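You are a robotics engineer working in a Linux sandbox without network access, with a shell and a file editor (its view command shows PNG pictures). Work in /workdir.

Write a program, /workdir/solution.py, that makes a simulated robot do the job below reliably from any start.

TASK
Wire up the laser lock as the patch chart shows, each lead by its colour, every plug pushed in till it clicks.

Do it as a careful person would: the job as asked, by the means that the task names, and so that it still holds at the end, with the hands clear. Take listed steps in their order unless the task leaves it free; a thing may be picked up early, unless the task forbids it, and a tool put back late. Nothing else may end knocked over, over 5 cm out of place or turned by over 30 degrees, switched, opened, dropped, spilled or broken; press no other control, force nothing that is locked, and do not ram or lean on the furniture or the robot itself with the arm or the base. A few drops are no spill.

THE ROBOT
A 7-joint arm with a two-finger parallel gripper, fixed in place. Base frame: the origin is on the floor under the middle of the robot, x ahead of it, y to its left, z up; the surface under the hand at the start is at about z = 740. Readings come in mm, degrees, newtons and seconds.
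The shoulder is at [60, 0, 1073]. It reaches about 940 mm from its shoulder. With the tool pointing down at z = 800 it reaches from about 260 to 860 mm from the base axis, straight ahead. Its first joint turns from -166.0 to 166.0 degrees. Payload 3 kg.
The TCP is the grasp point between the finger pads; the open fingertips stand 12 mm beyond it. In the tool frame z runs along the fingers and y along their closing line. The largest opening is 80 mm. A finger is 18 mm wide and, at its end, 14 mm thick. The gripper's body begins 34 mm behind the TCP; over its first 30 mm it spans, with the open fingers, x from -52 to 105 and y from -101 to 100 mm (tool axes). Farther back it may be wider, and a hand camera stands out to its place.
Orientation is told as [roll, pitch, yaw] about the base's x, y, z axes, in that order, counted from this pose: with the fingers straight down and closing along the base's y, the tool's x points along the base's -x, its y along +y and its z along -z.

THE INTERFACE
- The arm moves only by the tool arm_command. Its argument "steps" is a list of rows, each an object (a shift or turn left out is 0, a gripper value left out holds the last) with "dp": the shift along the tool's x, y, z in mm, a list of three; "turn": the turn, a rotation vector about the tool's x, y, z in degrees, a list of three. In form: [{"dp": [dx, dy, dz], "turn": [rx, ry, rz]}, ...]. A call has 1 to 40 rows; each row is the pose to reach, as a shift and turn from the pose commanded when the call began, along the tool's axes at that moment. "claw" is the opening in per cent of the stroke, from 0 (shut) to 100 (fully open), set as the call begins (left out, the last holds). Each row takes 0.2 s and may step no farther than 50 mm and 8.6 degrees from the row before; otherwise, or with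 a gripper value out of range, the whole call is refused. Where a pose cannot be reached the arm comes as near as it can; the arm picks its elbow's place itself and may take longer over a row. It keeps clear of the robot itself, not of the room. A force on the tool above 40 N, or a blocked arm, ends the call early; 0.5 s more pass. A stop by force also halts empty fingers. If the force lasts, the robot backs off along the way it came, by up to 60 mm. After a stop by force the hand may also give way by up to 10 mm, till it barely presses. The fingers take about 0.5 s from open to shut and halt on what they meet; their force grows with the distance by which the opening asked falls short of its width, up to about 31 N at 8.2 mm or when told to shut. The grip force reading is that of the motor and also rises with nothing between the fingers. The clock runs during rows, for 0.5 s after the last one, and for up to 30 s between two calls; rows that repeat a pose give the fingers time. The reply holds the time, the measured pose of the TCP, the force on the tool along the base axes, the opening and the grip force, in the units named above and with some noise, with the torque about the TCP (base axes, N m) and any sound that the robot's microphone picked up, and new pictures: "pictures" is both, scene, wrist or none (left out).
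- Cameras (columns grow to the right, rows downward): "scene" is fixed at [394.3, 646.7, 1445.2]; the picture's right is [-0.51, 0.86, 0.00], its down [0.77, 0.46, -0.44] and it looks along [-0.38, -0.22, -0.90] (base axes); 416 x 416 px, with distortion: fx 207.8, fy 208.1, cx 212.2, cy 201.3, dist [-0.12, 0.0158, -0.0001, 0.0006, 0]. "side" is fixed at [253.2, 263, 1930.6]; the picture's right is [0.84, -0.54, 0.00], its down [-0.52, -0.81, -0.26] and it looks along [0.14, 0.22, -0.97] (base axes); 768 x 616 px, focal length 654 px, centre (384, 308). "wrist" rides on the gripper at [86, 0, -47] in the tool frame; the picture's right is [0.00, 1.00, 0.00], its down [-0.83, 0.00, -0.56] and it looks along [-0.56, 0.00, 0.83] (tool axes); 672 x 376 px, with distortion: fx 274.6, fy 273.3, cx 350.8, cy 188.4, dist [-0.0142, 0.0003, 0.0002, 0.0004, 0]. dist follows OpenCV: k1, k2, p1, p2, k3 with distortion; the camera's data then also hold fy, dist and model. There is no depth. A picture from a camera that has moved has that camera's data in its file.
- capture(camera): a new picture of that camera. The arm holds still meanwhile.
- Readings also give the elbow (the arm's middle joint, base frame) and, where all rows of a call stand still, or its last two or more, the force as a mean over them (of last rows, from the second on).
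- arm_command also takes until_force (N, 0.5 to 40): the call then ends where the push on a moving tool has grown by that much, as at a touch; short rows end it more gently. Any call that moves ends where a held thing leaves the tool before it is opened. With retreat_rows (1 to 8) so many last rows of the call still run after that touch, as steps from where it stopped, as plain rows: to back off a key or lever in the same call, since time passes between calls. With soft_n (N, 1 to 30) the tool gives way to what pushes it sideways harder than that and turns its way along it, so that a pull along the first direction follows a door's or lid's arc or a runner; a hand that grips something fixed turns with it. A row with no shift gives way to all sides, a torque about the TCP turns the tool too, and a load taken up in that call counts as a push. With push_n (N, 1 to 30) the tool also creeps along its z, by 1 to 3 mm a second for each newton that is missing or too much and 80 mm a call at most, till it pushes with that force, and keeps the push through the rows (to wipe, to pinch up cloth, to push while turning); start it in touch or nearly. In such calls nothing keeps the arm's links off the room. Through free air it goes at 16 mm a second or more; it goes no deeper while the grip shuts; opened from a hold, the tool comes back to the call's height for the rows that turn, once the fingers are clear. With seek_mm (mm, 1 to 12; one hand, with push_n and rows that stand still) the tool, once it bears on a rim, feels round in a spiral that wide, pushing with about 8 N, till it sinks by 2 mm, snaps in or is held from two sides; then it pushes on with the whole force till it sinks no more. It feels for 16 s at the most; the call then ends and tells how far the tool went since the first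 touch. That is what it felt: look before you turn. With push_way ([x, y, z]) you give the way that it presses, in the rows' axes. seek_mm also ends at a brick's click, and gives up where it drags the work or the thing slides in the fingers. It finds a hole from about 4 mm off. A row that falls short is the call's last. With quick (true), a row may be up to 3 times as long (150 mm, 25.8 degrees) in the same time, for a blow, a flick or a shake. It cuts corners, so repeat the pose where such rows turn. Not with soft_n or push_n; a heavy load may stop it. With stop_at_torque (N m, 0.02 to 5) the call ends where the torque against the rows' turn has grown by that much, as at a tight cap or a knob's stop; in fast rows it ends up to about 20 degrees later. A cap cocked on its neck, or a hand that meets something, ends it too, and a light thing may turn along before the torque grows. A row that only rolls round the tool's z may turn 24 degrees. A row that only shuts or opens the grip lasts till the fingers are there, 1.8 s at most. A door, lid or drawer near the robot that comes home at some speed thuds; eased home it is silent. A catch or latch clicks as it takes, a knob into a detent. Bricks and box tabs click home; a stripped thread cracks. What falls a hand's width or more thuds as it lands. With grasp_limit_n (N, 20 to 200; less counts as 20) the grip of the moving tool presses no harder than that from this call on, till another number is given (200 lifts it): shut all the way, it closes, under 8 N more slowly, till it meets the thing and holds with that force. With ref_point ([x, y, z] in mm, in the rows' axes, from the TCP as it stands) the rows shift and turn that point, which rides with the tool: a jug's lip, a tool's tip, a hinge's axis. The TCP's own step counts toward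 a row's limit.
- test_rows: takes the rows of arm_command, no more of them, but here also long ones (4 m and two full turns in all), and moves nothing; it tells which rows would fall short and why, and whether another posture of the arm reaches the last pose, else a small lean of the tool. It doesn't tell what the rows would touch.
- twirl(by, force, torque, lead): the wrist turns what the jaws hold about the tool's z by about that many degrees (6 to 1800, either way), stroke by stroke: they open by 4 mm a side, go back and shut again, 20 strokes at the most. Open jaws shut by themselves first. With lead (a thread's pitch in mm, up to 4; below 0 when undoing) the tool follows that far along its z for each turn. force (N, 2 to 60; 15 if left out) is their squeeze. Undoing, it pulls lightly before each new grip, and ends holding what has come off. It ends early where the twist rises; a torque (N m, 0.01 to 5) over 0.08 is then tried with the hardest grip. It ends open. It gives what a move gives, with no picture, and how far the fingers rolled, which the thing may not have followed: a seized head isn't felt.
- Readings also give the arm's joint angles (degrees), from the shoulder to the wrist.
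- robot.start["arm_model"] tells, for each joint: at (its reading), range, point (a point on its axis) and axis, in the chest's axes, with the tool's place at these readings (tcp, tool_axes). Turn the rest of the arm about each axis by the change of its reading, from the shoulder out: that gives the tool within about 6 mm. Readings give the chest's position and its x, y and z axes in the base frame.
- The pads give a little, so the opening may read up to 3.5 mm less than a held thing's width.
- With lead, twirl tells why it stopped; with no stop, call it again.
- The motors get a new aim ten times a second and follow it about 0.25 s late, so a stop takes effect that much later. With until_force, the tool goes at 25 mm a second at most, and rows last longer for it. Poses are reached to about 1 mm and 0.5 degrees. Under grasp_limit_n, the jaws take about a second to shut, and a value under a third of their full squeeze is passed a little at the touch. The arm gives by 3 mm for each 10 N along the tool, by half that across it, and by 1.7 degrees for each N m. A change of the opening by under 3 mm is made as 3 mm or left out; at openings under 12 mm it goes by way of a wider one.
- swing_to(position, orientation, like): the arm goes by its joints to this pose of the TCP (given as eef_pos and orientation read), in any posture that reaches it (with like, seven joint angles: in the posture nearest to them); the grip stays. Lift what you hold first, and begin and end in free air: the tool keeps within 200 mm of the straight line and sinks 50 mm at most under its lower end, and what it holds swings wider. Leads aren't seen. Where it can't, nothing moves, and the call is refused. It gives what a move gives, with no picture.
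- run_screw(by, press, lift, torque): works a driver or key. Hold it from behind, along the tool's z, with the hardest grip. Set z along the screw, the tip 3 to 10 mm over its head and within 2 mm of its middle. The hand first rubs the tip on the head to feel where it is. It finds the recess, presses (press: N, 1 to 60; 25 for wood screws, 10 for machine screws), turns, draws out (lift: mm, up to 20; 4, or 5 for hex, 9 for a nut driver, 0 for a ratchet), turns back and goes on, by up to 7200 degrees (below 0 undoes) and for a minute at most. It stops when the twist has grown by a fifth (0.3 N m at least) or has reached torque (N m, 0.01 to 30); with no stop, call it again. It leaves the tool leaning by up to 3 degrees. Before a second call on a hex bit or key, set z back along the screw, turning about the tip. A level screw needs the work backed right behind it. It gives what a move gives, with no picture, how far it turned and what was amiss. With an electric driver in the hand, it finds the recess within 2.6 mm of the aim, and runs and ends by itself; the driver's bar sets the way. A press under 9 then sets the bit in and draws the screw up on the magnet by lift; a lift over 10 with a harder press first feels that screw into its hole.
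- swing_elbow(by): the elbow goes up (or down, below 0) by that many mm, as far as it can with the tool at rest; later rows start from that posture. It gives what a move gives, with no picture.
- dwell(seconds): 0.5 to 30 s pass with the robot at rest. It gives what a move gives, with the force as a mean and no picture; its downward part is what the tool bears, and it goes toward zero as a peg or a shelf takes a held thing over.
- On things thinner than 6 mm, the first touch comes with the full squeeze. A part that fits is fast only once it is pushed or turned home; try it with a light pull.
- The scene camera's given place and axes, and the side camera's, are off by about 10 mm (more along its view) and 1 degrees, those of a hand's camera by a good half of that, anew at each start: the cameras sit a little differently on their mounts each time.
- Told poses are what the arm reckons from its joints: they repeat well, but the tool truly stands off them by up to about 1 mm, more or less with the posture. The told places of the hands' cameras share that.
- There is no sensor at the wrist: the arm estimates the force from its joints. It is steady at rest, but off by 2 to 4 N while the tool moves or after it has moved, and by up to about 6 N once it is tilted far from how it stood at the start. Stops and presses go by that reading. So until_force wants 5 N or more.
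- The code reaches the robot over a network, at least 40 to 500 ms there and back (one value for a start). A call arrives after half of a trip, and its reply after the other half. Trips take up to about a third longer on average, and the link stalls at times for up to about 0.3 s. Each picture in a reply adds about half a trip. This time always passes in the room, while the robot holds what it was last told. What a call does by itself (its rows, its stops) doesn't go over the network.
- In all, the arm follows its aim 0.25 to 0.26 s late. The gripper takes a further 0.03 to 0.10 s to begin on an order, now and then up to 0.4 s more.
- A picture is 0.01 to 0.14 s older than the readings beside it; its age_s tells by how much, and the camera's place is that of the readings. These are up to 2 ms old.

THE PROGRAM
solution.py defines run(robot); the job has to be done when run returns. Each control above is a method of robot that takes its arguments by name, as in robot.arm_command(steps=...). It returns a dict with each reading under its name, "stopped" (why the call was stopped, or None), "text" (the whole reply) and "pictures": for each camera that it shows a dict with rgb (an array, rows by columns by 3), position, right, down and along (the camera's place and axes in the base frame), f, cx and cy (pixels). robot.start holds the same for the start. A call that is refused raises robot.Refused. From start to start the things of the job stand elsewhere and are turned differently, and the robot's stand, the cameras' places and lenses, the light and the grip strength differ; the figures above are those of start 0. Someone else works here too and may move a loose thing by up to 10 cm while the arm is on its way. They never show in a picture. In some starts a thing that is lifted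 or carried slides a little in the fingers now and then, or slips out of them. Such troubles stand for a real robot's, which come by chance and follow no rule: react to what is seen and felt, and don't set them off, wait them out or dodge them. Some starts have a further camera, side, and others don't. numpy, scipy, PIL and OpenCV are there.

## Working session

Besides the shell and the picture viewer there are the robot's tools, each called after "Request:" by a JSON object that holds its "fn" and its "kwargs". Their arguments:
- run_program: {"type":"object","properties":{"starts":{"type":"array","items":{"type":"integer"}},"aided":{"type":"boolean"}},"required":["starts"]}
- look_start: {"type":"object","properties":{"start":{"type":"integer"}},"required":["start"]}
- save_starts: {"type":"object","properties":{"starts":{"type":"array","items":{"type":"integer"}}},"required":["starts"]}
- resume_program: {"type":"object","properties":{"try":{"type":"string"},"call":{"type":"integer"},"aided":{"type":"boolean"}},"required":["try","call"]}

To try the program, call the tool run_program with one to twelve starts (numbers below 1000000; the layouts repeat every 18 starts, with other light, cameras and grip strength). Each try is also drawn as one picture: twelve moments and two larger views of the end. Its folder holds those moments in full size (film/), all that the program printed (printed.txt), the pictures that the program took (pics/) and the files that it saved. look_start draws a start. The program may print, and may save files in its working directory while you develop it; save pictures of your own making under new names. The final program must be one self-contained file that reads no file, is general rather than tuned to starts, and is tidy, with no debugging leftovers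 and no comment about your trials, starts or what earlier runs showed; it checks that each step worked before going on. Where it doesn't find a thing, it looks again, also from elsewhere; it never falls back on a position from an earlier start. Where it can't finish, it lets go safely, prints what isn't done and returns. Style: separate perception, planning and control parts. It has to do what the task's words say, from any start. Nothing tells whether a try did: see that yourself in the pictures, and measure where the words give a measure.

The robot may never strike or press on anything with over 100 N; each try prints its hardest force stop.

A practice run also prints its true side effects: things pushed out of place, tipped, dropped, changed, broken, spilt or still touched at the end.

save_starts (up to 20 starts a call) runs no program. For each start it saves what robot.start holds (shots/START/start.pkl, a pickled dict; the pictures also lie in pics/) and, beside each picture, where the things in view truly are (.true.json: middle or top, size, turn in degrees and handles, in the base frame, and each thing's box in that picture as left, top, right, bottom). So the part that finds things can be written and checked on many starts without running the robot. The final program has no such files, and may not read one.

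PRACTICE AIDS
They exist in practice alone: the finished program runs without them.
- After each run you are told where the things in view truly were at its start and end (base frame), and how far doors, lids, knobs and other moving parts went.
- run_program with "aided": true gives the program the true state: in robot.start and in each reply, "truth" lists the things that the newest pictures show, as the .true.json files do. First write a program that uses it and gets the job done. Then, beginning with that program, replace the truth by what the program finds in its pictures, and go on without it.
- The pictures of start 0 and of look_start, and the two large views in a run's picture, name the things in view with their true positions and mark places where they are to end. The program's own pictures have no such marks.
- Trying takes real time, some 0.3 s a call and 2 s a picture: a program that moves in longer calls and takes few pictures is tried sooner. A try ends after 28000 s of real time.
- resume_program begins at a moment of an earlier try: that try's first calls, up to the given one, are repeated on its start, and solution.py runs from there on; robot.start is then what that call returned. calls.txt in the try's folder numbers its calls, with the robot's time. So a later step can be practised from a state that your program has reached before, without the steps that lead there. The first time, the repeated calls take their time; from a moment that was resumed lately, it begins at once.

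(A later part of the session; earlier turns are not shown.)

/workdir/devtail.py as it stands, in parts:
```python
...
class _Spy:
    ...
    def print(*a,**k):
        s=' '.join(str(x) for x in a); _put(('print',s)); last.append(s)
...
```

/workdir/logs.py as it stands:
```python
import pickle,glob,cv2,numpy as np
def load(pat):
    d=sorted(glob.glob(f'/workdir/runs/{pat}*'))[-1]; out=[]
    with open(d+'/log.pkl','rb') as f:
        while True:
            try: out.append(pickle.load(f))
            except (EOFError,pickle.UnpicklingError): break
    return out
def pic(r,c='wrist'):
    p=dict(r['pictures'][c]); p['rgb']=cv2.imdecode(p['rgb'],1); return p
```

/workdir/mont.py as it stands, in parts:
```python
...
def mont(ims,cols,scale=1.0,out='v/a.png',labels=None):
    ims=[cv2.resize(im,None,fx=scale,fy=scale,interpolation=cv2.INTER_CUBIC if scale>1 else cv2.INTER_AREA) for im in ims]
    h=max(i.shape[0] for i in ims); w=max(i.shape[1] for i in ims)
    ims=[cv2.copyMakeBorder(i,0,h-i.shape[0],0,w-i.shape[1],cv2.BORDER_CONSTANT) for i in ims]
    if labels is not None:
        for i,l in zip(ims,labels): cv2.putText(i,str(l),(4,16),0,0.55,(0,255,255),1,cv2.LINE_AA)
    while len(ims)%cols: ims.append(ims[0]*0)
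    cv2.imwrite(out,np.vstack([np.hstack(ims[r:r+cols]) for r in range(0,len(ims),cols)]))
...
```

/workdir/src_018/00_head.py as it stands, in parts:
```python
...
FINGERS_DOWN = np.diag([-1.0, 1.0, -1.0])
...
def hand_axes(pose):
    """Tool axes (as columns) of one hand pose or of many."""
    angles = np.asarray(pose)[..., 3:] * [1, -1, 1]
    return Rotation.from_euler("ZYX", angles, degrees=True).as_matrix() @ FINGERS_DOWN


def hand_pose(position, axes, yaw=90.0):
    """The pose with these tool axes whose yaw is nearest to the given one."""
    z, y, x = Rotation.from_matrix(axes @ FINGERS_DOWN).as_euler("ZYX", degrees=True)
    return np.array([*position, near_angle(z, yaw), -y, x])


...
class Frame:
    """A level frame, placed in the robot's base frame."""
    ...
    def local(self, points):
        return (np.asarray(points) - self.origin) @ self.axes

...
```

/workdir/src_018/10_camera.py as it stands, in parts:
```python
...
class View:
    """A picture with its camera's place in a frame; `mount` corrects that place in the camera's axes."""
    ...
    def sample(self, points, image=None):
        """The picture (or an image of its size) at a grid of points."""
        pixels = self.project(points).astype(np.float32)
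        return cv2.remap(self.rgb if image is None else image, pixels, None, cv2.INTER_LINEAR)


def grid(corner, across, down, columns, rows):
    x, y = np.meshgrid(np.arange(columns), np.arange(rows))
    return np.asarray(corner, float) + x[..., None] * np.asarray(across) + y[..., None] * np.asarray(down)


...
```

```bash
cd /workdir && cat t32.py; cat cs.py; python3 cs.py 018_start167 190-232 | cut -c1-190
```

```text
# held plug (truth) in hand coords before each push
from data import *
import sys,glob
np.set_printoptions(suppress=True,linewidth=200,precision=1)
for d in [d for pat in sys.argv[1:] for d in sorted(glob.glob(f'runs/{pat}*'))]:
    L=load(d[5:]); c=[e[2] for e in L if e[0]=='note' and e[1]=='cal']
    if not c: continue
    o,y,m,S=c[0]; F=Frame(o,y); last=None
    for e in L:
        if e[0]=='call' and 'wrist' in e[4]['pictures'] and e[4]['width']<14 and e[4].get('truth'):
            r=e[4]; p=F.local(r['eef_pos']); T=[t for t in r['truth'] if t['name'].endswith('plug')]
            t=min(T,key=lambda t:np.linalg.norm(F.local(t['centre'])-p),default=None)
            last=None
            if t and np.linalg.norm(F.local(t['centre'])-p)<30:
                s=S[np.abs(S[:,0]-p[0]).argmin()]
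                last=(e[1],t['name'],(F.local(t['centre'])-p).round(1),(F.local(t['centre'])-s).round(1),{k:v for k,v in t.items() if k not in('name','centre','box')})
        if e[0]=='print' and e[1].startswith('  push') and last:
            print(d[-3:],*last,e[1][7:30]); last=None
# cs.py run a-b ...: call summaries
from data import *
import sys
np.set_printoptions(suppress=True,linewidth=220,precision=0)
L=load(sys.argv[1]); c=[e[2] for e in L if e[0]=='note' and e[1]=='cal']; F=Frame(*c[0][:2]) if c else Frame()
R=[tuple(map(int,(a.split('-')*2)[:2])) for a in sys.argv[2:]]
for e in L:
    if e[0]=='call' and any(a<=e[1]<=b for a,b in R):
        r=e[4]
        if 'eef_pos' not in r: print(e[1],e[2]); continue
        p=hand_pose(F.local(r['eef_pos']),F.axes.T@Rotation.from_euler('xyz',r['orientation'],degrees=True).as_matrix()@FINGERS_DOWN)
        kw={k:v for k,v in e[3].items() if k not in('steps','like','position','orientation')}
        extra=[l for l in r['text'].split('\n') if 'short' in l or 'note' in l]
        print(e[1],e[2][:5],len(e[3].get('steps',[])),r['time_s'],p.round(1),np.array(r['joint angles']).round(),r['width'],(np.array(r['contact_force'])@F.axes).round(),kw or '',r.get('heard') or '',(r['stopped'] or '')[:60],extra or '')
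190 swing 0 379.2 [ 767. -218.  140.   -3.   21.    0.] [ -7.  40. -16.  98.  -1.  25.  31.] 80.0 [-4. -1.  0.]    
191 arm_c 1 379.9 [ 767. -218.  140.   -3.   21.    0.] [ -7.  40. -16.  98.  -1.  25.  31.] 80.0 [-3. -0.  0.] {'pictures': 'wrist'}   
192 test_rows
193 arm_c 1 381.4 [ 788. -218.  130.   -3.   21.   -0.] [ -8.  44. -15.  92.  -0.  27.  31.] 21.1 [-2.  2.  0.] {'claw': 26.25}   
194 arm_c 3 382.6 [ 788. -218.   57.   -3.   21.   -0.] [ -9.  52. -14.  89.   1.  21.  31.] 21.1 [-1.  0.  1.] {'pictures': 'wrist'}   
195 arm_c 2 384.1 [ 787. -218.   36.   -2.   19.    0.] [-11.  55. -12.  88.   1.  22.  29.] 21.1 [-2.  1.  1.]    
196 arm_c 6 385.9 [ 788. -218.   18.   -2.   19.    0.] [-12.  57. -12.  86.   2.  21.  29.] 21.1 [-1.  2.  0.] {'until_force': 10}   
197 arm_c 3 387.2 [ 788. -218.   18.   -2.   19.    0.] [-12.  57. -12.  86.   2.  21.  29.] 11.8 [-1.  2.  0.] {'claw': 0.0}   
198 arm_c 24 392.6 [ 679. -208.  410.   -2.    6.   -0.] [ -5.  15. -14.  89.   1.  71.  29.] 11.8 [ 0.  0. -1.]    
199 arm_c 37 400.6 [ -80. -136.  412.   47.    6.    0.] [ 32. -34.  33. 135.  14.  72.  55.] 11.5 [0. 2. 0.]    
200 arm_c 30 407.1 [187. -41.  52.  90.  21.  -0.] [ 21.  25.   9. 150.  -7. -15.  -9.] 11.5 [ 1.  1. -1.]    
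201 arm_c 2 408.1 [185. -39.  50.  90.  22.  -0.] [ 22.  25.   9. 150.  -7. -16.  -9.] 11.5 [-1.  2. -1.]    
202 arm_c 12 411.1 [187. -23.  50.  90.  21.   0.] [ 20.  26.  10. 147.  -8. -13.  -8.] 11.8 [  2. -18.   3.] {'until_force': 24}   
203 arm_c 3 412.2 [186. -37.  51.  90.  22.  -0.] [ 21.  26.   9. 150.  -7. -17.  -9.] 11.6 [ 0.  2. -0.]    
204 arm_c 2 413.2 [186. -40.  51.  90.  24.   0.] [ 20.  26.  10. 151.  -8. -20.  -9.] 11.6 [ 0.  3. -1.]    
205 arm_c 14 416.6 [186. -21.  50.  90.  23.   0.] [ 21.  27.  10. 147.  -8. -16.  -8.] 11.8 [ -0. -18.   3.] {'until_force': 24}   
206 arm_c 3 417.7 [186. -37.  52.  90.  25.  -0.] [ 21.  26.   9. 150.  -8. -21.  -9.] 11.8 [ 0.  2. -0.]    
207 arm_c 2 418.7 [186. -41.  50.  90.  28.  -0.] [ 20.  28.   9. 152.  -9. -26.  -9.] 11.8 [1. 1. 1.]    
208 arm_c 14 422.0 [186. -21.  50.  90.  27.   0.] [ 20.  29.  10. 148.  -9. -22.  -8.] 11.8 [  1. -20.   0.] {'until_force': 24}   
209 arm_c 3 423.4 [185. -38.  51.  90.  29.  -0.] [ 20.  29.   9. 151.  -9. -28.  -9.] 11.8 [0. 1. 0.]    
210 arm_c 3 424.5 [186. -39.  56.  90.  21.  -0.] [ 20.  24.  10. 150.  -8. -14.  -8.] 11.8 [-1.  0. -2.]    
211 arm_c 14 427.9 [186. -18.  54.  90.  20.  -0.] [ 22.  26.   9. 146.  -7. -11.  -8.] 11.8 [  3. -14.   1.] {'until_force': 24}   
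212 arm_c 4 429.2 [186. -39.  55.  90.  22.  -0.] [ 20.  24.   9. 150.  -8. -15.  -8.] 11.8 [ 0.  3. -1.]    
213 arm_c 3 430.4 [186. -40.  50.  90.  32.   0.] [  8.  32.  22. 152.   0. -32. -21.] 11.8 [ 1. -0. -1.]    
214 arm_c 13 433.6 [186. -22.  48.  90.  32.   0.] [ 10.  33.  21. 149.   1. -31. -21.] 11.8 [  2. -18.   0.] {'until_force': 24}   
215 arm_c 3 434.6 [185. -26.  51.  90.  33.   0.] [ 10.  33.  21. 150.   0. -33. -21.] 11.8 [-1.  2. -0.]    ['out of reach, approached as far as the arm can: row 2 (row 2: joint 6 at its en
216 arm_c 3 435.7 [187. -38.  48.  90.  21.  -0.] [ 17.  26.  16. 149.   8. -15. -22.] 11.8 [-1.  2. -0.]    
217 arm_c 14 439.1 [187. -21.  48.  90.  21.  -0.] [ 19.  27.  15. 146.   8. -13. -22.] 11.8 [ 1. -2. -2.] {'until_force': 24}  stopped in row 14: the force on the tool changed by as much  
218 arm_c 3 440.3 [185. -44.  48.  90.  21.  -0.] [ 17.  26.  16. 150.   7. -15. -22.] 11.8 [-1.  1. -1.]    
219 arm_c 2 441.3 [189. -40.  51.  90.  24.   0.] [ 12.  27.  20. 151.   4. -20. -22.] 11.8 [-0.  1.  0.]    
220 arm_c 15 444.8 [188. -18.  50.  90.  23.   0.] [ 17.  28.  16. 146.   7. -16. -22.] 12.4 [ -0. -18.   2.] {'until_force': 24}   
221 arm_c 4 446.2 [188. -38.  51.  90.  25.  -0.] [ 13.  27.  19. 150.   5. -21. -22.] 11.9 [ 1.  1. -2.]    
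222 arm_c 2 447.2 [184. -39.  52.  90.  24.   0.] [ 14.  27.  19. 151.   5. -19. -21.] 11.9 [ 1.  2. -0.]    
223 arm_c 14 450.5 [184. -18.  50.  90.  23.  -0.] [ 18.  28.  16. 146.   8. -16. -22.] 12.0 [  0. -16.   3.] {'until_force': 24}   
224 arm_c 4 451.9 [183. -38.  51.  90.  25.  -0.] [ 14.  27.  18. 151.   5. -21. -21.] 11.9 [-0.  3. -0.]    
225 arm_c 7 453.9 [182. -89. 121.  90.  25.  -0.] [ -7.   9.  34. 163. -11. -14.  -8.] 11.9 [-0.  0. -0.]    
226 test_rows
227 arm_c 36 462.0 [ 524. -171.  410.    0.    6.   -0.] [-105.   20.  107.  113.  -25.   71.   56.] 11.9 [-1.  0. -0.]    
228 arm_c 30 468.5 [ 810. -181.   36.   -0.   21.   -0.] [-44.  67.  35.  72. -64.  40.  60.] 11.9 [-0.  1.  0.]    
229 arm_c 5 470.3 [ 810. -181.   24.   -0.   21.   -0.] [-43.  68.  34.  71. -64.  39.  60.] 11.9 [-2.  1.  1.] {'until_force': 8}  stopped in row 5: the force on the tool changed by as much
230 arm_c 3 471.6 [ 809. -182.   24.   -0.   21.   -0.] [-43.  68.  34.  71. -64.  39.  60.] 22.9 [-1.  1.  0.] {'claw': 28.75}   
231 arm_c 4 473.1 [ 810. -182.  149.   -0.   21.   -0.] [-48.  56.  40.  78. -58.  47.  56.] 22.9 [-0.  2.  1.]  thud, thud  
232 arm_c 1 474.3 [ 810. -182.  149.   -0.   21.   -0.] [-48.  56.  40.  78. -58.  47.  56.] 79.8 [-0.  1.  1.] {'claw': 100.0}   
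```

```bash
cd /workdir && cat > t44.py <<'EOF'
from data import *
import sys
np.set_printoptions(suppress=True,linewidth=220,precision=1)
L=load(sys.argv[1]); c=[e[2] for e in L if e[0]=='note' and e[1]=='cal']; F=Frame(*c[0][:2]); a,b=map(int,sys.argv[2].split('-'))
for e in L:
    if e[0]=='call' and a<=e[1]<=b and 'eef_pos' in e[4]:
        r=e[4]; print(e[1],list(r['pictures']),[(t['name'],F.local(t['centre']).round(1)) for t in r.get('truth',[]) if sys.argv[3] in t['name']])
EOF
python3 t44.py 018_start167 194-204 red | cut -c1-200; ls runs/018_start167 runs/018_start167/film; grep -n "" runs/018_start167/calls.txt | sed -n 200,204p | cut -c1-200
```

```text
194 ['wrist'] [('red coaxial lead', array([ 619.1, -217.1,    3.5])), ('red plug', array([ 442.3, -209.4,    7.5])), ('red plug', array([ 795.9, -217.7,    7.5]))]
195 [] [('red coaxial lead', array([ 619.1, -217.1,    3.5])), ('red plug', array([ 442.3, -209.4,    7.5])), ('red plug', array([ 795.9, -217.7,    7.5]))]
196 [] [('red coaxial lead', array([ 619.1, -217.1,    3.5])), ('red plug', array([ 442.3, -209.4,    7.5])), ('red plug', array([ 795.9, -217.7,    7.5]))]
197 [] [('red coaxial lead', array([ 619.8, -216.4,    3.5])), ('red plug', array([ 442.3, -209.4,    7.5])), ('red plug', array([ 795.9, -217.7,    7.5]))]
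198 [] [('red coaxial lead', array([ 647.4, -205.7,  266.5])), ('red plug', array([ 674.9, -206.2,   92.5])), ('red plug', array([ 684.8, -207.6,  397.5]))]
199 [] [('red coaxial lead', array([-118.6, -174.3,  266.5])), ('red plug', array([-129.2, -179.3,   90.5])), ('red plug', array([ -76.3, -131.7,  397.5]))]
200 [] [('red coaxial lead', array([  86.3, -131. ,   13.5])), ('red plug', array([ -81.2, -157.9,    7.5])), ('red plug', array([186.3, -31.6,  40.5]))]
201 [] [('red coaxial lead', array([  85.6, -130.3,   13.5])), ('red plug', array([ -81.9, -157.2,    7.5])), ('red plug', array([184.8, -28.8,  39.5]))]
202 [] [('red coaxial lead', array([  84.9, -125.4,   13.5])), ('red plug', array([ -81.2, -157.9,    7.5])), ('red plug', array([185.5, -16.7,  38.5]))]
203 [] [('red coaxial lead', array([  85.6, -131.7,   12.5])), ('red plug', array([ -81.9, -158.6,    7.5])), ('red plug', array([184.8, -30.2,  38.5]))]
204 [] [('red coaxial lead', array([  84.9, -132.4,   12.5])), ('red plug', array([ -82.6, -157.9,    7.5])), ('red plug', array([184.9, -33. ,  39.5]))]
runs/018_start167:
calls.txt
film
film.png
log.pkl
pics
printed.txt
solution.py

runs/018_start167/film:
00_0s.png
01_35s.png
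02_70s.png
03_130s.png
04_188s.png
05_271s.png
06_381s.png
07_536s.png
08_698s.png
09_862s.png
10_1015s.png
11_1164s.png
200:200 408.1 s arm_command
201:201 411.1 s arm_command
202:202 412.2 s arm_command
203:203 413.2 s arm_command
204:204 416.6 s arm_command
```

```bash
cd /workdir && cat > t45.py <<'EOF'
# held plug in hand frame over calls
from data import *
import sys
np.set_printoptions(suppress=True,linewidth=220,precision=1)
L=load(sys.argv[1]); c=[e[2] for e in L if e[0]=='note' and e[1]=='cal']; F=Frame(*c[0][:2]); a,b=map(int,sys.argv[2].split('-'))
for e in L:
    if e[0]=='call' and a<=e[1]<=b and 'eef_pos' in e[4]:
        r=e[4]; p=F.local(r['eef_pos']); A=F.axes.T@Rotation.from_euler('xyz',r['orientation'],degrees=True).as_matrix()@FINGERS_DOWN; hp=hand_pose(p,A)
        T=[t for t in r['truth'] if t['name'].endswith('plug')]; t=min(T,key=lambda t:np.linalg.norm(F.local(t['centre'])-p))
        G=hand_axes(hp-[0,0,0,0,21,0])@FINGERS_DOWN
        print(e[1],hp.round(0),r['width'],(F.local(t['centre'])-p)@G,{k:v for k,v in t.items() if k not in('name','centre','box')},r.get('heard') or '')
EOF
python3 t45.py 018_start167 197-229 | cut -c1-200;
```

```text
197 [ 788. -218.   18.   -2.   19.    0.] 11.8 [  8.7   0.3 -10.5] {'size': [13.0, 13.0, 46.0], 'yaw': -140.0, 'tilt': 90, 'foot_top_z': [740.0, 753.0]} 
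198 [ 679. -208.  410.   -2.    6.   -0.] 11.8 [  8.8   0.6 -10.7] {'size': [13.0, 13.0, 46.0], 'yaw': 137.0, 'tilt': 77, 'foot_top_z': [1125.0, 1148.0]} 
199 [ -80. -136.  411.   47.    6.    0.] 11.5 [  9.4   0.1 -11.9] {'size': [13.0, 13.0, 46.0], 'yaw': -175.0, 'tilt': 78, 'foot_top_z': [1126.0, 1149.0]} 
200 [187. -41.  52.  90.  21.  -0.] 11.5 [  8.9   0.7 -11.2] {'size': [13.0, 13.0, 46.0], 'yaw': 25.0, 'tilt': 93, 'foot_top_z': [773.0, 788.0]} 
201 [185. -39.  50.  90.  22.  -0.] 11.5 [ 10.1   0.6 -11.1] {'size': [13.0, 13.0, 46.0], 'yaw': 28.0, 'tilt': 94, 'foot_top_z': [771.0, 787.0]} 
202 [187. -23.  50.  90.  21.   0.] 11.8 [  6.6   1.1 -11.7] {'size': [13.0, 13.0, 46.0], 'yaw': 40.0, 'tilt': 96, 'foot_top_z': [769.0, 787.0]} 
203 [186. -37.  51.  90.  22.  -0.] 11.6 [  6.6   0.9 -12.4] {'size': [13.0, 13.0, 46.0], 'yaw': 25.0, 'tilt': 94, 'foot_top_z': [770.0, 787.0]} 
204 [186. -40.  51.  90.  24.   0.] 11.6 [  6.    0.7 -11.7] {'size': [13.0, 13.0, 46.0], 'yaw': 34.0, 'tilt': 96, 'foot_top_z': [770.0, 788.0]} 
205 [187. -21.  50.  90.  23.   0.] 11.8 [  2.4   0.9 -12.9] {'size': [13.0, 13.0, 46.0], 'yaw': 36.0, 'tilt': 98, 'foot_top_z': [767.0, 787.0]} 
206 [186. -37.  52.  90.  25.  -0.] 11.8 [  2.7   1.1 -12.7] {'size': [13.0, 13.0, 46.0], 'yaw': 25.0, 'tilt': 95, 'foot_top_z': [770.0, 787.0]} 
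207 [186. -41.  50.  90.  28.  -0.] 11.8 [  2.6   0.7 -12.7] {'size': [13.0, 13.0, 46.0], 'yaw': 34.0, 'tilt': 98, 'foot_top_z': [767.0, 787.0]} 
208 [186. -21.  50.  90.  27.   1.] 11.8 [  1.7   0.8 -13.6] {'size': [13.0, 13.0, 46.0], 'yaw': 42.0, 'tilt': 100, 'foot_top_z': [766.0, 787.0]} 
209 [185. -38.  51.  90.  29.  -0.] 11.8 [  1.3   1.  -13.6] {'size': [13.0, 13.0, 46.0], 'yaw': 34.0, 'tilt': 97, 'foot_top_z': [768.0, 787.0]} 
210 [186. -39.  56.  90.  21.  -0.] 11.8 [  1.1   0.8 -13.2] {'size': [13.0, 13.0, 46.0], 'yaw': -87.0, 'tilt': 89, 'foot_top_z': [775.0, 789.0]} 
211 [186. -18.  54.  90.  20.  -0.] 11.8 [  1.    0.8 -13.8] {'size': [13.0, 13.0, 46.0], 'yaw': -79.0, 'tilt': 89, 'foot_top_z': [773.0, 787.0]} 
212 [186. -39.  55.  90.  22.  -0.] 11.8 [  0.9   0.5 -13.5] {'size': [13.0, 13.0, 46.0], 'yaw': -80.0, 'tilt': 89, 'foot_top_z': [774.0, 788.0]} 
213 [186. -40.  50.  90.  32.   0.] 11.8 [  1.2   0.8 -13.5] {'size': [13.0, 13.0, 46.0], 'yaw': 39.0, 'tilt': 100, 'foot_top_z': [767.0, 788.0]} 
214 [186. -22.  48.  90.  32.   0.] 11.8 [ -0.1   0.9 -13.8] {'size': [13.0, 13.0, 46.0], 'yaw': 47.0, 'tilt': 105, 'foot_top_z': [762.0, 787.0]} 
215 [185. -26.  51.  90.  33.   0.] 11.8 [  0.1   0.5 -14.3] {'size': [13.0, 13.0, 46.0], 'yaw': 39.0, 'tilt': 98, 'foot_top_z': [768.0, 787.0]} 
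216 [187. -38.  48.  90.  21.  -0.] 11.8 [ -0.2   0.5 -14.3] {'size': [13.0, 13.0, 46.0], 'yaw': -122.0, 'tilt': 85, 'foot_top_z': [765.0, 782.0]} 
217 [187. -21.  48.  90.  21.  -0.] 11.8 [  0.    1.3 -14. ] {'size': [13.0, 13.0, 46.0], 'yaw': -120.0, 'tilt': 83, 'foot_top_z': [765.0, 784.0]} 
218 [185. -44.  48.  90.  21.  -0.] 11.8 [ -0.1   0.9 -14. ] {'size': [13.0, 13.0, 46.0], 'yaw': -120.0, 'tilt': 83, 'foot_top_z': [764.0, 783.0]} 
219 [189. -40.  51.  90.  24.   0.] 11.8 [ -0.3   0.4 -13.4] {'size': [13.0, 13.0, 46.0], 'yaw': -112.0, 'tilt': 86, 'foot_top_z': [768.0, 785.0]} 
220 [188. -18.  50.  90.  23.   0.] 12.4 [ -2.9   0.5 -14.4] {'size': [13.0, 13.0, 46.0], 'yaw': -106.0, 'tilt': 80, 'foot_top_z': [764.0, 786.0]} 
221 [188. -38.  51.  90.  25.  -0.] 11.9 [ -3.1   0.6 -13.6] {'size': [13.0, 13.0, 46.0], 'yaw': -108.0, 'tilt': 79, 'foot_top_z': [765.0, 788.0]} 
222 [184. -39.  51.  90.  24.   0.] 11.9 [ -3.    0.4 -13.9] {'size': [13.0, 13.0, 46.0], 'yaw': -112.0, 'tilt': 78, 'foot_top_z': [765.0, 789.0]} 
223 [184. -18.  50.  90.  23.  -0.] 12.0 [ -3.2   0.7 -14.4] {'size': [13.0, 13.0, 46.0], 'yaw': -111.0, 'tilt': 78, 'foot_top_z': [764.0, 787.0]} 
224 [183. -39.  51.  90.  25.  -0.] 11.9 [ -3.3   0.5 -14.2] {'size': [13.0, 13.0, 46.0], 'yaw': -114.0, 'tilt': 76, 'foot_top_z': [764.0, 789.0]} 
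225 [182. -89. 121.  90.  25.  -0.] 11.9 [ -3.6   1.  -14.5] {'size': [13.0, 13.0, 46.0], 'yaw': -114.0, 'tilt': 76, 'foot_top_z': [834.0, 859.0]} 
227 [ 524. -171.  409.    0.    6.   -0.] 11.9 [ -3.8   0.5 -14.5] {'size': [13.0, 13.0, 46.0], 'yaw': 145.0, 'tilt': 57, 'foot_top_z': [1118.0, 1155.0]} 
228 [ 810. -181.   36.   -0.   21.   -0.] 11.9 [ -3.3   1.  -13.5] {'size': [13.0, 13.0, 46.0], 'yaw': 152.0, 'tilt': 72, 'foot_top_z': [748.0, 776.0]} 
229 [ 809. -181.   24.   -0.   21.   -0.] 11.9 [ -3.8   1.4 -13.2] {'size': [13.0, 13.0, 46.0], 'yaw': 152.0, 'tilt': 72, 'foot_top_z': [736.0, 764.0]} 
```

```bash
cd /workdir && cat > t46.py <<'EOF'
# every push: held plug before and after (truth)
from data import *
import sys,glob
np.set_printoptions(suppress=True,linewidth=220,precision=1)
def held(r,F):
    p=F.local(r['eef_pos']); A=F.axes.T@Rotation.from_euler('xyz',r['orientation'],degrees=True).as_matrix()@FINGERS_DOWN; hp=hand_pose(p,A)
    T=[t for t in r.get('truth',[]) if t['name'].endswith('plug')]
    t=min(T,key=lambda t:np.linalg.norm(F.local(t['centre'])-p),default=None)
    if t is None or np.linalg.norm(F.local(t['centre'])-p)>25: return None
    G=hand_axes(hp-[0,0,0,0,21,0])@FINGERS_DOWN
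    return dict(hp=hp,c=F.local(t['centre']),rel=(F.local(t['centre'])-p)@G,pitch=t.get('tilt',90)-90,name=t['name'].split()[0],w=r['width'],r=r)
def allpushes(*pats):
  for d in [d for pat in pats for d in sorted(glob.glob(f'runs/{pat}*'))]:
    L=load(d[5:]); c=[e[2] for e in L if e[0]=='note' and e[1]=='cal']
    if not c: continue
    o,y,m,S=c[0]; F=Frame(o,y); prev=None; k=0; grip=None
    for e in L:
        if e[0]!='call' or 'eef_pos' not in e[4]: continue
        if e[3].get('claw')==0: k=0; grip=held(e[4],F)
        if e[3].get('until_force')==24:
            a,b=held(prev[4],F),held(e[4],F)
            if a and b: yield dict(run=d[-3:],n=e[1],k=k,a=a,b=b,grip=grip,s=S[np.abs(S[:,0]-a['c'][0]).argmin()],snap='snap' in str(e[4].get('heard')),f=np.array(e[4]['contact_force'])@F.axes,F=F,m=m)
            k+=1
        prev=e
if __name__=='__main__':
    R=list(allpushes(*sys.argv[1:]))
    ok=[r for r in R if r['snap'] and r['k']==0]
    for key,f in (('h before',lambda r:r['a']['c'][2]-r['s'][2]),('u before',lambda r:r['a']['c'][0]-r['s'][0]),('pitch before',lambda r:r['a']['pitch']),('h after',lambda r:r['b']['c'][2]-r['s'][2]),('v after',lambda r:r['b']['c'][1]-r['s'][1]),('pitch after',lambda r:r['b']['pitch']),('relz',lambda r:r['a']['rel'][2]),('relx',lambda r:r['a']['rel'][0]),('force',lambda r:r['f'][1])):
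        print(key,len(ok),np.percentile([f(r) for r in ok],[0,5,25,50,75,95,100]))
    for r in R:
        if not (r['snap'] and r['k']==0) and r['k']<4:
            a,b=r['a'],r['b']; print(r['run'],r['n'],a['name'][:3],r['k'],'OK' if r['snap'] else '--','grip',r['grip'] and r['grip']['rel'][[0,2]],'rel',a['rel'][[0,2]],'uh',(a['c']-r['s'])[[0,2]],a['pitch'],'->',b['c']-r['s'],b['pitch'],'relx',b['rel'][0].round(1),'F',r['f'][1].round(),a['w'])
EOF
python3 t46.py 018 016
```

```text
h before 280 [-1.  -0.2  0.5  1.3  1.5  2.4  3.3]
u before 280 [-2.3 -1.3 -0.5  0.   0.4  1.   1.2]
pitch before 280 [-6. -1.  0.  1.  1.  3.  6.]
h after 280 [-1.3 -0.3  0.2  0.4  0.6  1.3  1.6]
v after 280 [-14.4 -14.2 -13.4 -13.  -12.7 -12.2 -11.2]
pitch after 280 [-4. -2. -1.  0.  0.  1.  4.]
relz 280 [-13.8 -12.3 -10.8 -10.2  -9.7  -9.   -8.2]
relx 280 [ 5.8  7.2  8.2  8.9  9.8 10.9 12.4]
force 280 [-24.  -21.8 -18.2 -16.1 -13.2  -2.1   4.3]
165 200 blu 0 -- grip [  7.4 -10. ] rel [ 7.9 -9. ] uh [-0.4  1.4] -7 -> [  0.5 -16.8   2.4] -5 relx 7.4 F -22.0 12.0
165 203 blu 1 OK grip [  7.4 -10. ] rel [ 7.1 -9.3] uh [0.6 2.4] -4 -> [  0.5 -12.8   1.4] -4 relx 7.6 F -20.0 12.0
167 202 red 0 -- grip [  8.7 -10.5] rel [ 10.1 -11.1] uh [-1.2 -0.4] 4 -> [ -0.5 -16.7  -1.4] 6 relx 6.6 F -18.0 11.5
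167 205 red 1 -- grip [  8.7 -10.5] rel [  6.  -11.7] uh [-1.1 -0.4] 6 -> [ -0.5 -18.2  -2.4] 8 relx 2.4 F -18.0 11.6
167 208 red 2 -- grip [  8.7 -10.5] rel [  2.6 -12.7] uh [-0.4 -2.4] 8 -> [ -0.5 -18.2  -3.4] 10 relx 1.7 F -20.0 11.8
167 211 red 3 -- grip [  8.7 -10.5] rel [  1.1 -13.2] uh [-0.4  2.6] -1 -> [ -0.5 -16.7   0.6] -1 relx 1.0 F -14.0 11.8
168 294 whi 0 -- grip [ 8.3 -9.7] rel [  8.7 -13.8] uh [-0.1 -1.8] 0 -> [ -0.1 -22.9  -5.8] 8 relx 0.1 F -19.0 11.8
168 297 whi 1 -- grip [ 8.3 -9.7] rel [  0.4 -14. ] uh [-1.1 -2.8] 9 -> [ -0.1 -19.9  -3.8] 11 relx -0.2 F -20.0 11.8
168 300 whi 2 -- grip [ 8.3 -9.7] rel [ -1.  -13.7] uh [-1.1 -2.8] 12 -> [ -0.1 -19.9  -4.8] 14 relx -0.5 F -18.0 11.6
168 303 whi 3 -- grip [ 8.3 -9.7] rel [ -0.7 -14.8] uh [-0.1  1.2] 3 -> [ -1.1 -18.9  -0.8] 2 relx -1.2 F -14.0 11.6
173 105 red 0 -- grip [ 10.3 -10.7] rel [ 11.2 -10.7] uh [-0.1  0. ] 2 -> [ -0.1 -15.5  -2. ] 6 relx 8.6 F -22.0 11.3
173 108 red 1 -- grip [ 10.3 -10.7] rel [  8.9 -12.7] uh [-0.1 -1. ] 6 -> [ -0.1 -15.5  -3. ] 8 relx 5.2 F -21.0 11.3
173 111 red 2 -- grip [ 10.3 -10.7] rel [  4.5 -13.9] uh [-0.1 -3. ] 9 -> [ -0.1 -17.5  -6. ] 16 relx 1.7 F -19.0 11.2
173 114 red 3 -- grip [ 10.3 -10.7] rel [  1.7 -15.5] uh [0.8 0. ] 3 -> [ -0.1 -16.5  -2. ] 5 relx 1.8 F -13.0 11.0
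173 157 red 0 -- grip [  9.3 -11.4] rel [ 12.  -12.2] uh [-0.1 -1. ] 4 -> [ -0.1 -14.9  -2. ] 5 relx 9.3 F -20.0 11.5
173 160 red 1 OK grip [  9.3 -11.4] rel [  9.1 -12.5] uh [-1.1  0. ] 1 -> [ -0.1 -10.9  -1. ] 2 relx 8.8 F -20.0 11.5
173 374 yel 0 -- grip [ 10.2 -11. ] rel [ 10.6 -10.5] uh [-0.1  1. ] 2 -> [ -0.1 -15.   -2. ] 6 relx 9.0 F -22.0 11.3
173 377 yel 1 OK grip [ 10.2 -11. ] rel [  9.  -12.7] uh [-0.1 -1. ] 4 -> [ -0.1 -11.   -1. ] 3 relx 8.6 F -19.0 11.3
174 287 red 0 -- grip [  9.4 -10.4] rel [  9.3 -11.1] uh [ 0.9 -0.5] 2 -> [  0.9 -17.   -1.5] 6 relx 6.0 F 0.0 11.3
174 290 red 1 -- grip [  9.4 -10.4] rel [  5. -12.] uh [-0.1 -0.5] 6 -> [  0.9 -17.   -1.5] 7 relx 3.3 F -20.0 11.6
174 293 red 2 -- grip [  9.4 -10.4] rel [  2.8 -13.3] uh [-0.1 -2.5] 7 -> [  0.9 -19.   -5.5] 15 relx 1.2 F -19.0 11.3
174 296 red 3 -- grip [  9.4 -10.4] rel [  1.2 -14.5] uh [0.9 0.5] 1 -> [ -0.1 -17.   -0.5] 1 relx 1.2 F -14.0 11.3
149 88 whi 0 -- grip [ 9.1 -9.1] rel [ 8.8 -9.6] uh [0.4 1.3] -5 -> [  0.4 -16.7   2.3] -5 relx 8.9 F -2.0 12.2
149 91 whi 1 -- grip [ 9.1 -9.1] rel [ 8.9 -9.8] uh [0.4 4.3] -6 -> [ -0.3 -17.4   2.3] -6 relx 8.7 F -3.0 12.2
149 94 whi 2 -- grip [ 9.1 -9.1] rel [  8.6 -10.1] uh [0.4 6.3] -7 -> [ -0.3 -18.8   4.3] -10 relx 8.5 F -1.0 12.2
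149 97 whi 3 -- grip [ 9.1 -9.1] rel [  8.2 -10.3] uh [-0.3 -1.7] -11 -> [  0.4 -20.9  -1.7] -15 relx 7.4 F -2.0 12.2
149 151 whi 0 -- grip [  8.2 -10.4] rel [ 8.5 -9.8] uh [-0.6  3.3] -5 -> [  0.1 -15.9   2.3] -5 relx 8.7 F -2.0 12.2
149 154 whi 1 -- grip [  8.2 -10.4] rel [ 8.6 -9.9] uh [-0.6  5.3] -5 -> [  0.1 -17.3   3.3] -9 relx 8.6 F -1.0 12.2
149 157 whi 2 -- grip [  8.2 -10.4] rel [  8.4 -10.6] uh [0.2 7.3] -9 -> [  0.1 -20.2   5.3] -12 relx 7.6 F -4.0 11.9
149 160 whi 3 -- grip [  8.2 -10.4] rel [  7.5 -11.6] uh [ 0.2 -0.7] -12 -> [  0.1 -20.2  -1.7] -18 relx 7.4 F -1.0 11.9
149 186 whi 0 -- grip [  7.4 -10.1] rel [  7.8 -10.9] uh [0.2 1.3] -7 -> [  0.1 -21.6   0.3] -6 relx 8.4 F -1.0 11.9
149 189 whi 1 -- grip [  7.4 -10.1] rel [  8.1 -10.9] uh [-0.6  2.3] -6 -> [  0.1 -17.3   2.3] -6 relx 8.1 F -2.0 12.2
149 192 whi 2 -- grip [  7.4 -10.1] rel [  8.1 -10.4] uh [-0.6  5.3] -5 -> [  0.1 -18.8   3.3] -9 relx 7.3 F -1.0 11.9
149 195 whi 3 -- grip [  7.4 -10.1] rel [  7.9 -11.1] uh [ 0.2 -1.7] -8 -> [ -0.6 -20.9  -3.7] -9 relx 8.0 F -3.0 11.9
149 411 red 0 -- grip [ 10.4 -10.2] rel [ 10.4 -11.2] uh [-0.2  0.3] 7 -> [ -0.2 -19.3  -1.7] 5 relx 8.2 F -2.0 11.9
149 414 red 1 OK grip [ 10.4 -10.2] rel [  8.1 -11.4] uh [-0.2  2.3] 5 -> [ -0.2 -13.6  -0.7] 1 relx 8.0 F -22.0 11.9
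150 158 whi 0 -- grip [  7.6 -11.8] rel [  6.5 -12.3] uh [0.7 1.3] 0 -> [  0.7 -19.4  -2.7] 7 relx 6.7 F -2.0 11.3
150 161 whi 1 -- grip [  7.6 -11.8] rel [  6.9 -15.2] uh [-0.3  1.3] 5 -> [  0.7 -16.4  -0.7] 3 relx 6.7 F -0.0 10.9
150 164 whi 2 OK grip [  7.6 -11.8] rel [  5.9 -16.7] uh [0.7 2.3] 1 -> [  0.7 -14.4   0.3] 0 relx 6.0 F -4.0 10.9
158 498 gre 0 -- grip [  8.9 -10.1] rel [  9.5 -13.7] uh [ 0.9 -2.3] 3 -> [  0.1 -18.1  -1.3] 6 relx 8.8 F -3.0 11.6
158 501 gre 1 OK grip [  8.9 -10.1] rel [  8.7 -13.3] uh [0.2 0.7] 4 -> [  0.1 -12.4  -0.3] 3 relx 8.9 F -24.0 11.6
160 118 blu 0 -- grip [ 6.8 -9. ] rel [ 8.  -8.6] uh [-0.6  2.5] -12 -> [  0.4 -21.3   4.5] -11 relx 7.2 F -5.0 12.2
160 121 blu 1 -- grip [ 6.8 -9. ] rel [ 7.6 -8.6] uh [0.4 5.5] -10 -> [  0.4 -19.3   4.5] -11 relx 7.8 F -5.0 12.2
160 124 blu 2 -- grip [ 6.8 -9. ] rel [ 7.8 -8.3] uh [-0.6  7.5] -10 -> [  0.4 -20.3   5.5] -13 relx 6.9 F -7.0 12.2
160 127 blu 3 -- grip [ 6.8 -9. ] rel [ 7.7 -8.5] uh [-0.6  0.5] -12 -> [  0.4 -22.3  -0.5] -13 relx 7.1 F -5.0 12.2
160 267 yel 0 -- grip [ 9.1 -9.6] rel [  8.7 -12.1] uh [ 0.4 -0.5] -1 -> [ -0.6 -18.3  -1.5] 5 relx 7.3 F -2.0 11.5
160 270 yel 1 OK grip [ 9.1 -9.6] rel [  7.2 -12.3] uh [-0.6  0.5] 4 -> [ -0.6 -13.3   0.5] 1 relx 6.3 F -22.0 11.5
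```

```bash
cd /workdir && cat mont.py; cat > t47.py <<'EOF'
from t46 import *
from mont import mont
R=[r for r in allpushes('016') if 'wrist' in r['a']['r']['pictures']]
import pickle; pickle.dump(R,open('pushes016.pkl','wb')); print(len(R))
sel=[r for r in R if not r['snap']][::2][:10]+R[5:200:14]
ims=[];lab=[]
for r in sel[:24]:
    im=pic(r['a']['r'])['rgb']; ims.append(gam(cv2.resize(im[30:140,295:405],None,fx=2.4,fy=2.4,interpolation=cv2.INTER_CUBIC))); lab.append(f"{r['run']} z{r['a']['rel'][2]:.1f} x{r['a']['rel'][0]:.1f} p{r['a']['pitch']}")
mont(ims,6,labels=lab)
EOF
python3 t47.py
```

```text
import cv2, numpy as np, sys
def mont(ims,cols,scale=1.0,out='v/a.png',labels=None):
    ims=[cv2.resize(im,None,fx=scale,fy=scale,interpolation=cv2.INTER_CUBIC if scale>1 else cv2.INTER_AREA) for im in ims]
    h=max(i.shape[0] for i in ims); w=max(i.shape[1] for i in ims)
    ims=[cv2.copyMakeBorder(i,0,h-i.shape[0],0,w-i.shape[1],cv2.BORDER_CONSTANT) for i in ims]
    if labels is not None:
        for i,l in zip(ims,labels): cv2.putText(i,str(l),(4,16),0,0.55,(0,255,255),1,cv2.LINE_AA)
    while len(ims)%cols: ims.append(ims[0]*0)
    cv2.imwrite(out,np.vstack([np.hstack(ims[r:r+cols]) for r in range(0,len(ims),cols)]))
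if __name__=='__main__':
    import glob
    d=sys.argv[1]; cols=int(sys.argv[2]); scale=float(sys.argv[3]); ids=sys.argv[4:]
    d=glob.glob(f'runs/{d}*')[0]
    ims=[]
    for i in ids:
        if i.isdigit(): ims.append(np.ascontiguousarray(cv2.imread(f'{d}/pics/{int(i):03d}_wrist.png')[::-1,::-1]))
        else:
            n,c=i.split('_'); ims.append(cv2.imread(f'{d}/pics/{int(n):03d}_{c}.png'))
    mont(ims,cols,scale,labels=ids)
194
```

View /workdir/v/a.png

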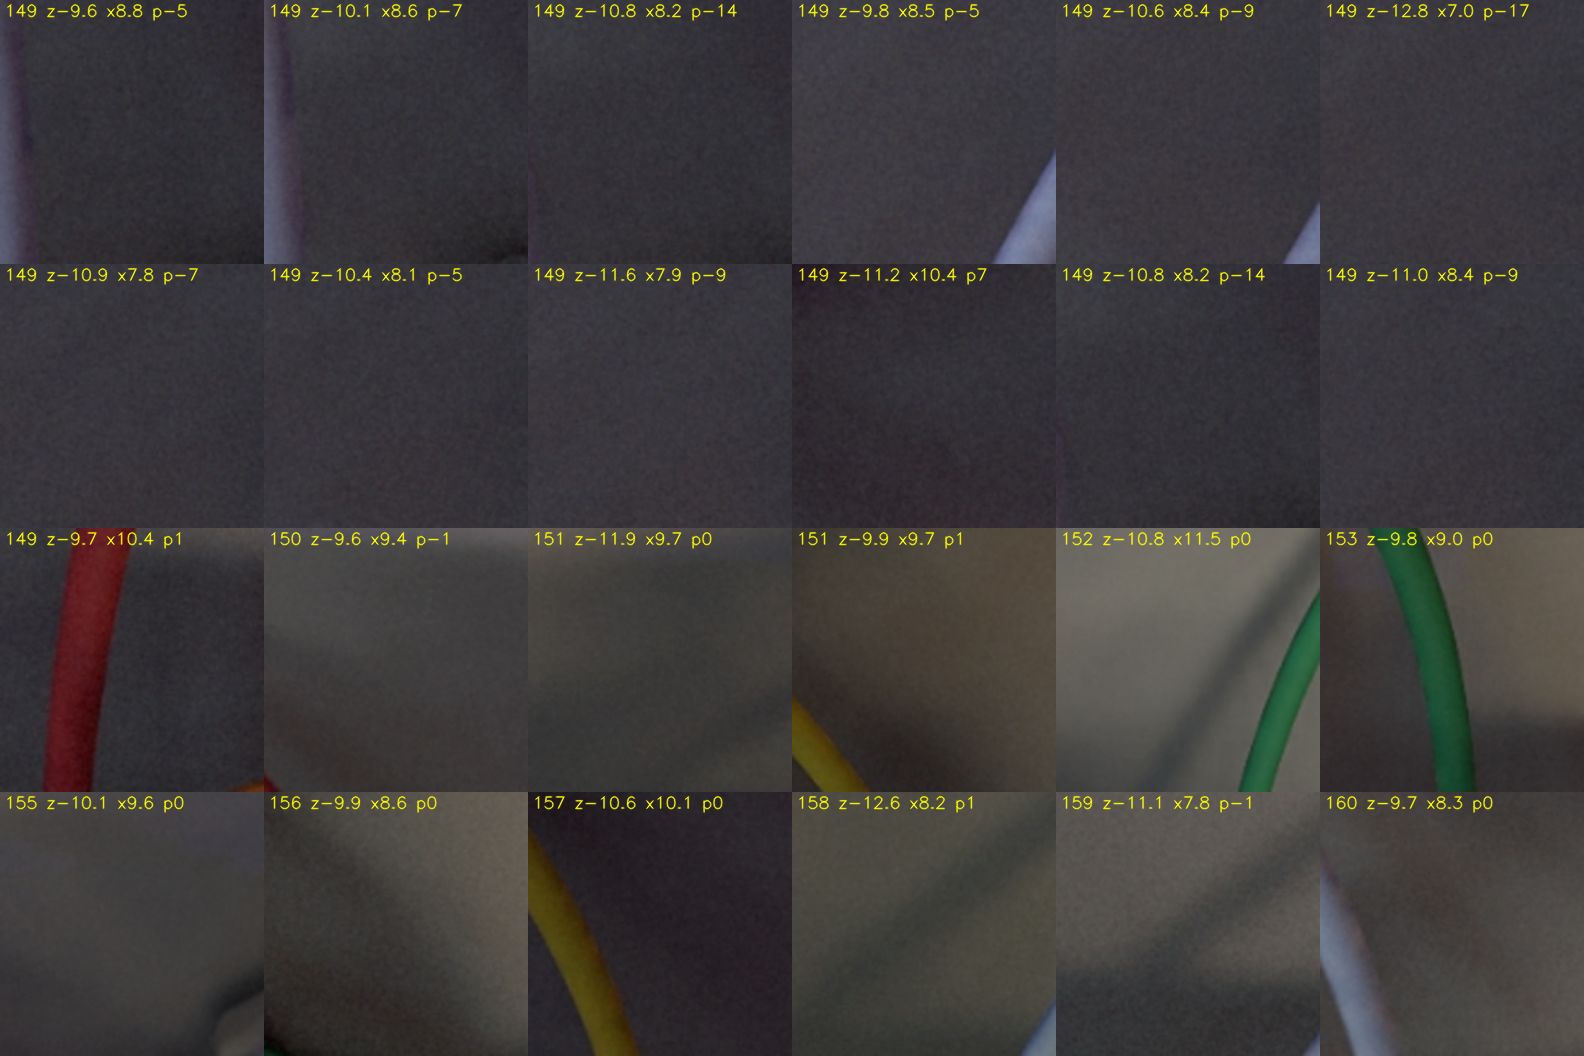

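```bash
cd /workdir && cat > t47.py <<'EOF'
from t46 import *
from mont import mont
import pickle
R=pickle.load(open('pushes016.pkl','rb'))
def patch(r,cell=0.125,half=16):
    a=r['a']; v=View(pic(a['r']),r['F'],r['m']); hp=a['hp']; G=hand_axes(hp-[0,0,0,0,21,0])@FINGERS_DOWN
    c=hp[:3]+G@[-5.5,0,-10.4]; n=int(2*half/cell)
    return v.sample(grid(c+G@[0,half,half],G@[0,-cell,0],G@[0,0,-cell],n,n))
if __name__=='__main__':
  sel=[r for r in R if not r['snap']][::3][:10]+R[25:200:12]
  ims=[];lab=[]
  for r in sel[:24]:
    ims.append(gam(patch(r))); lab.append(f"{r['run']} z{r['a']['rel'][2]:.1f} x{r['a']['rel'][0]:.1f} p{r['a']['pitch']}")
  mont(ims,6,labels=lab)
EOF
python3 t47.py
```

```text
(no output)
```

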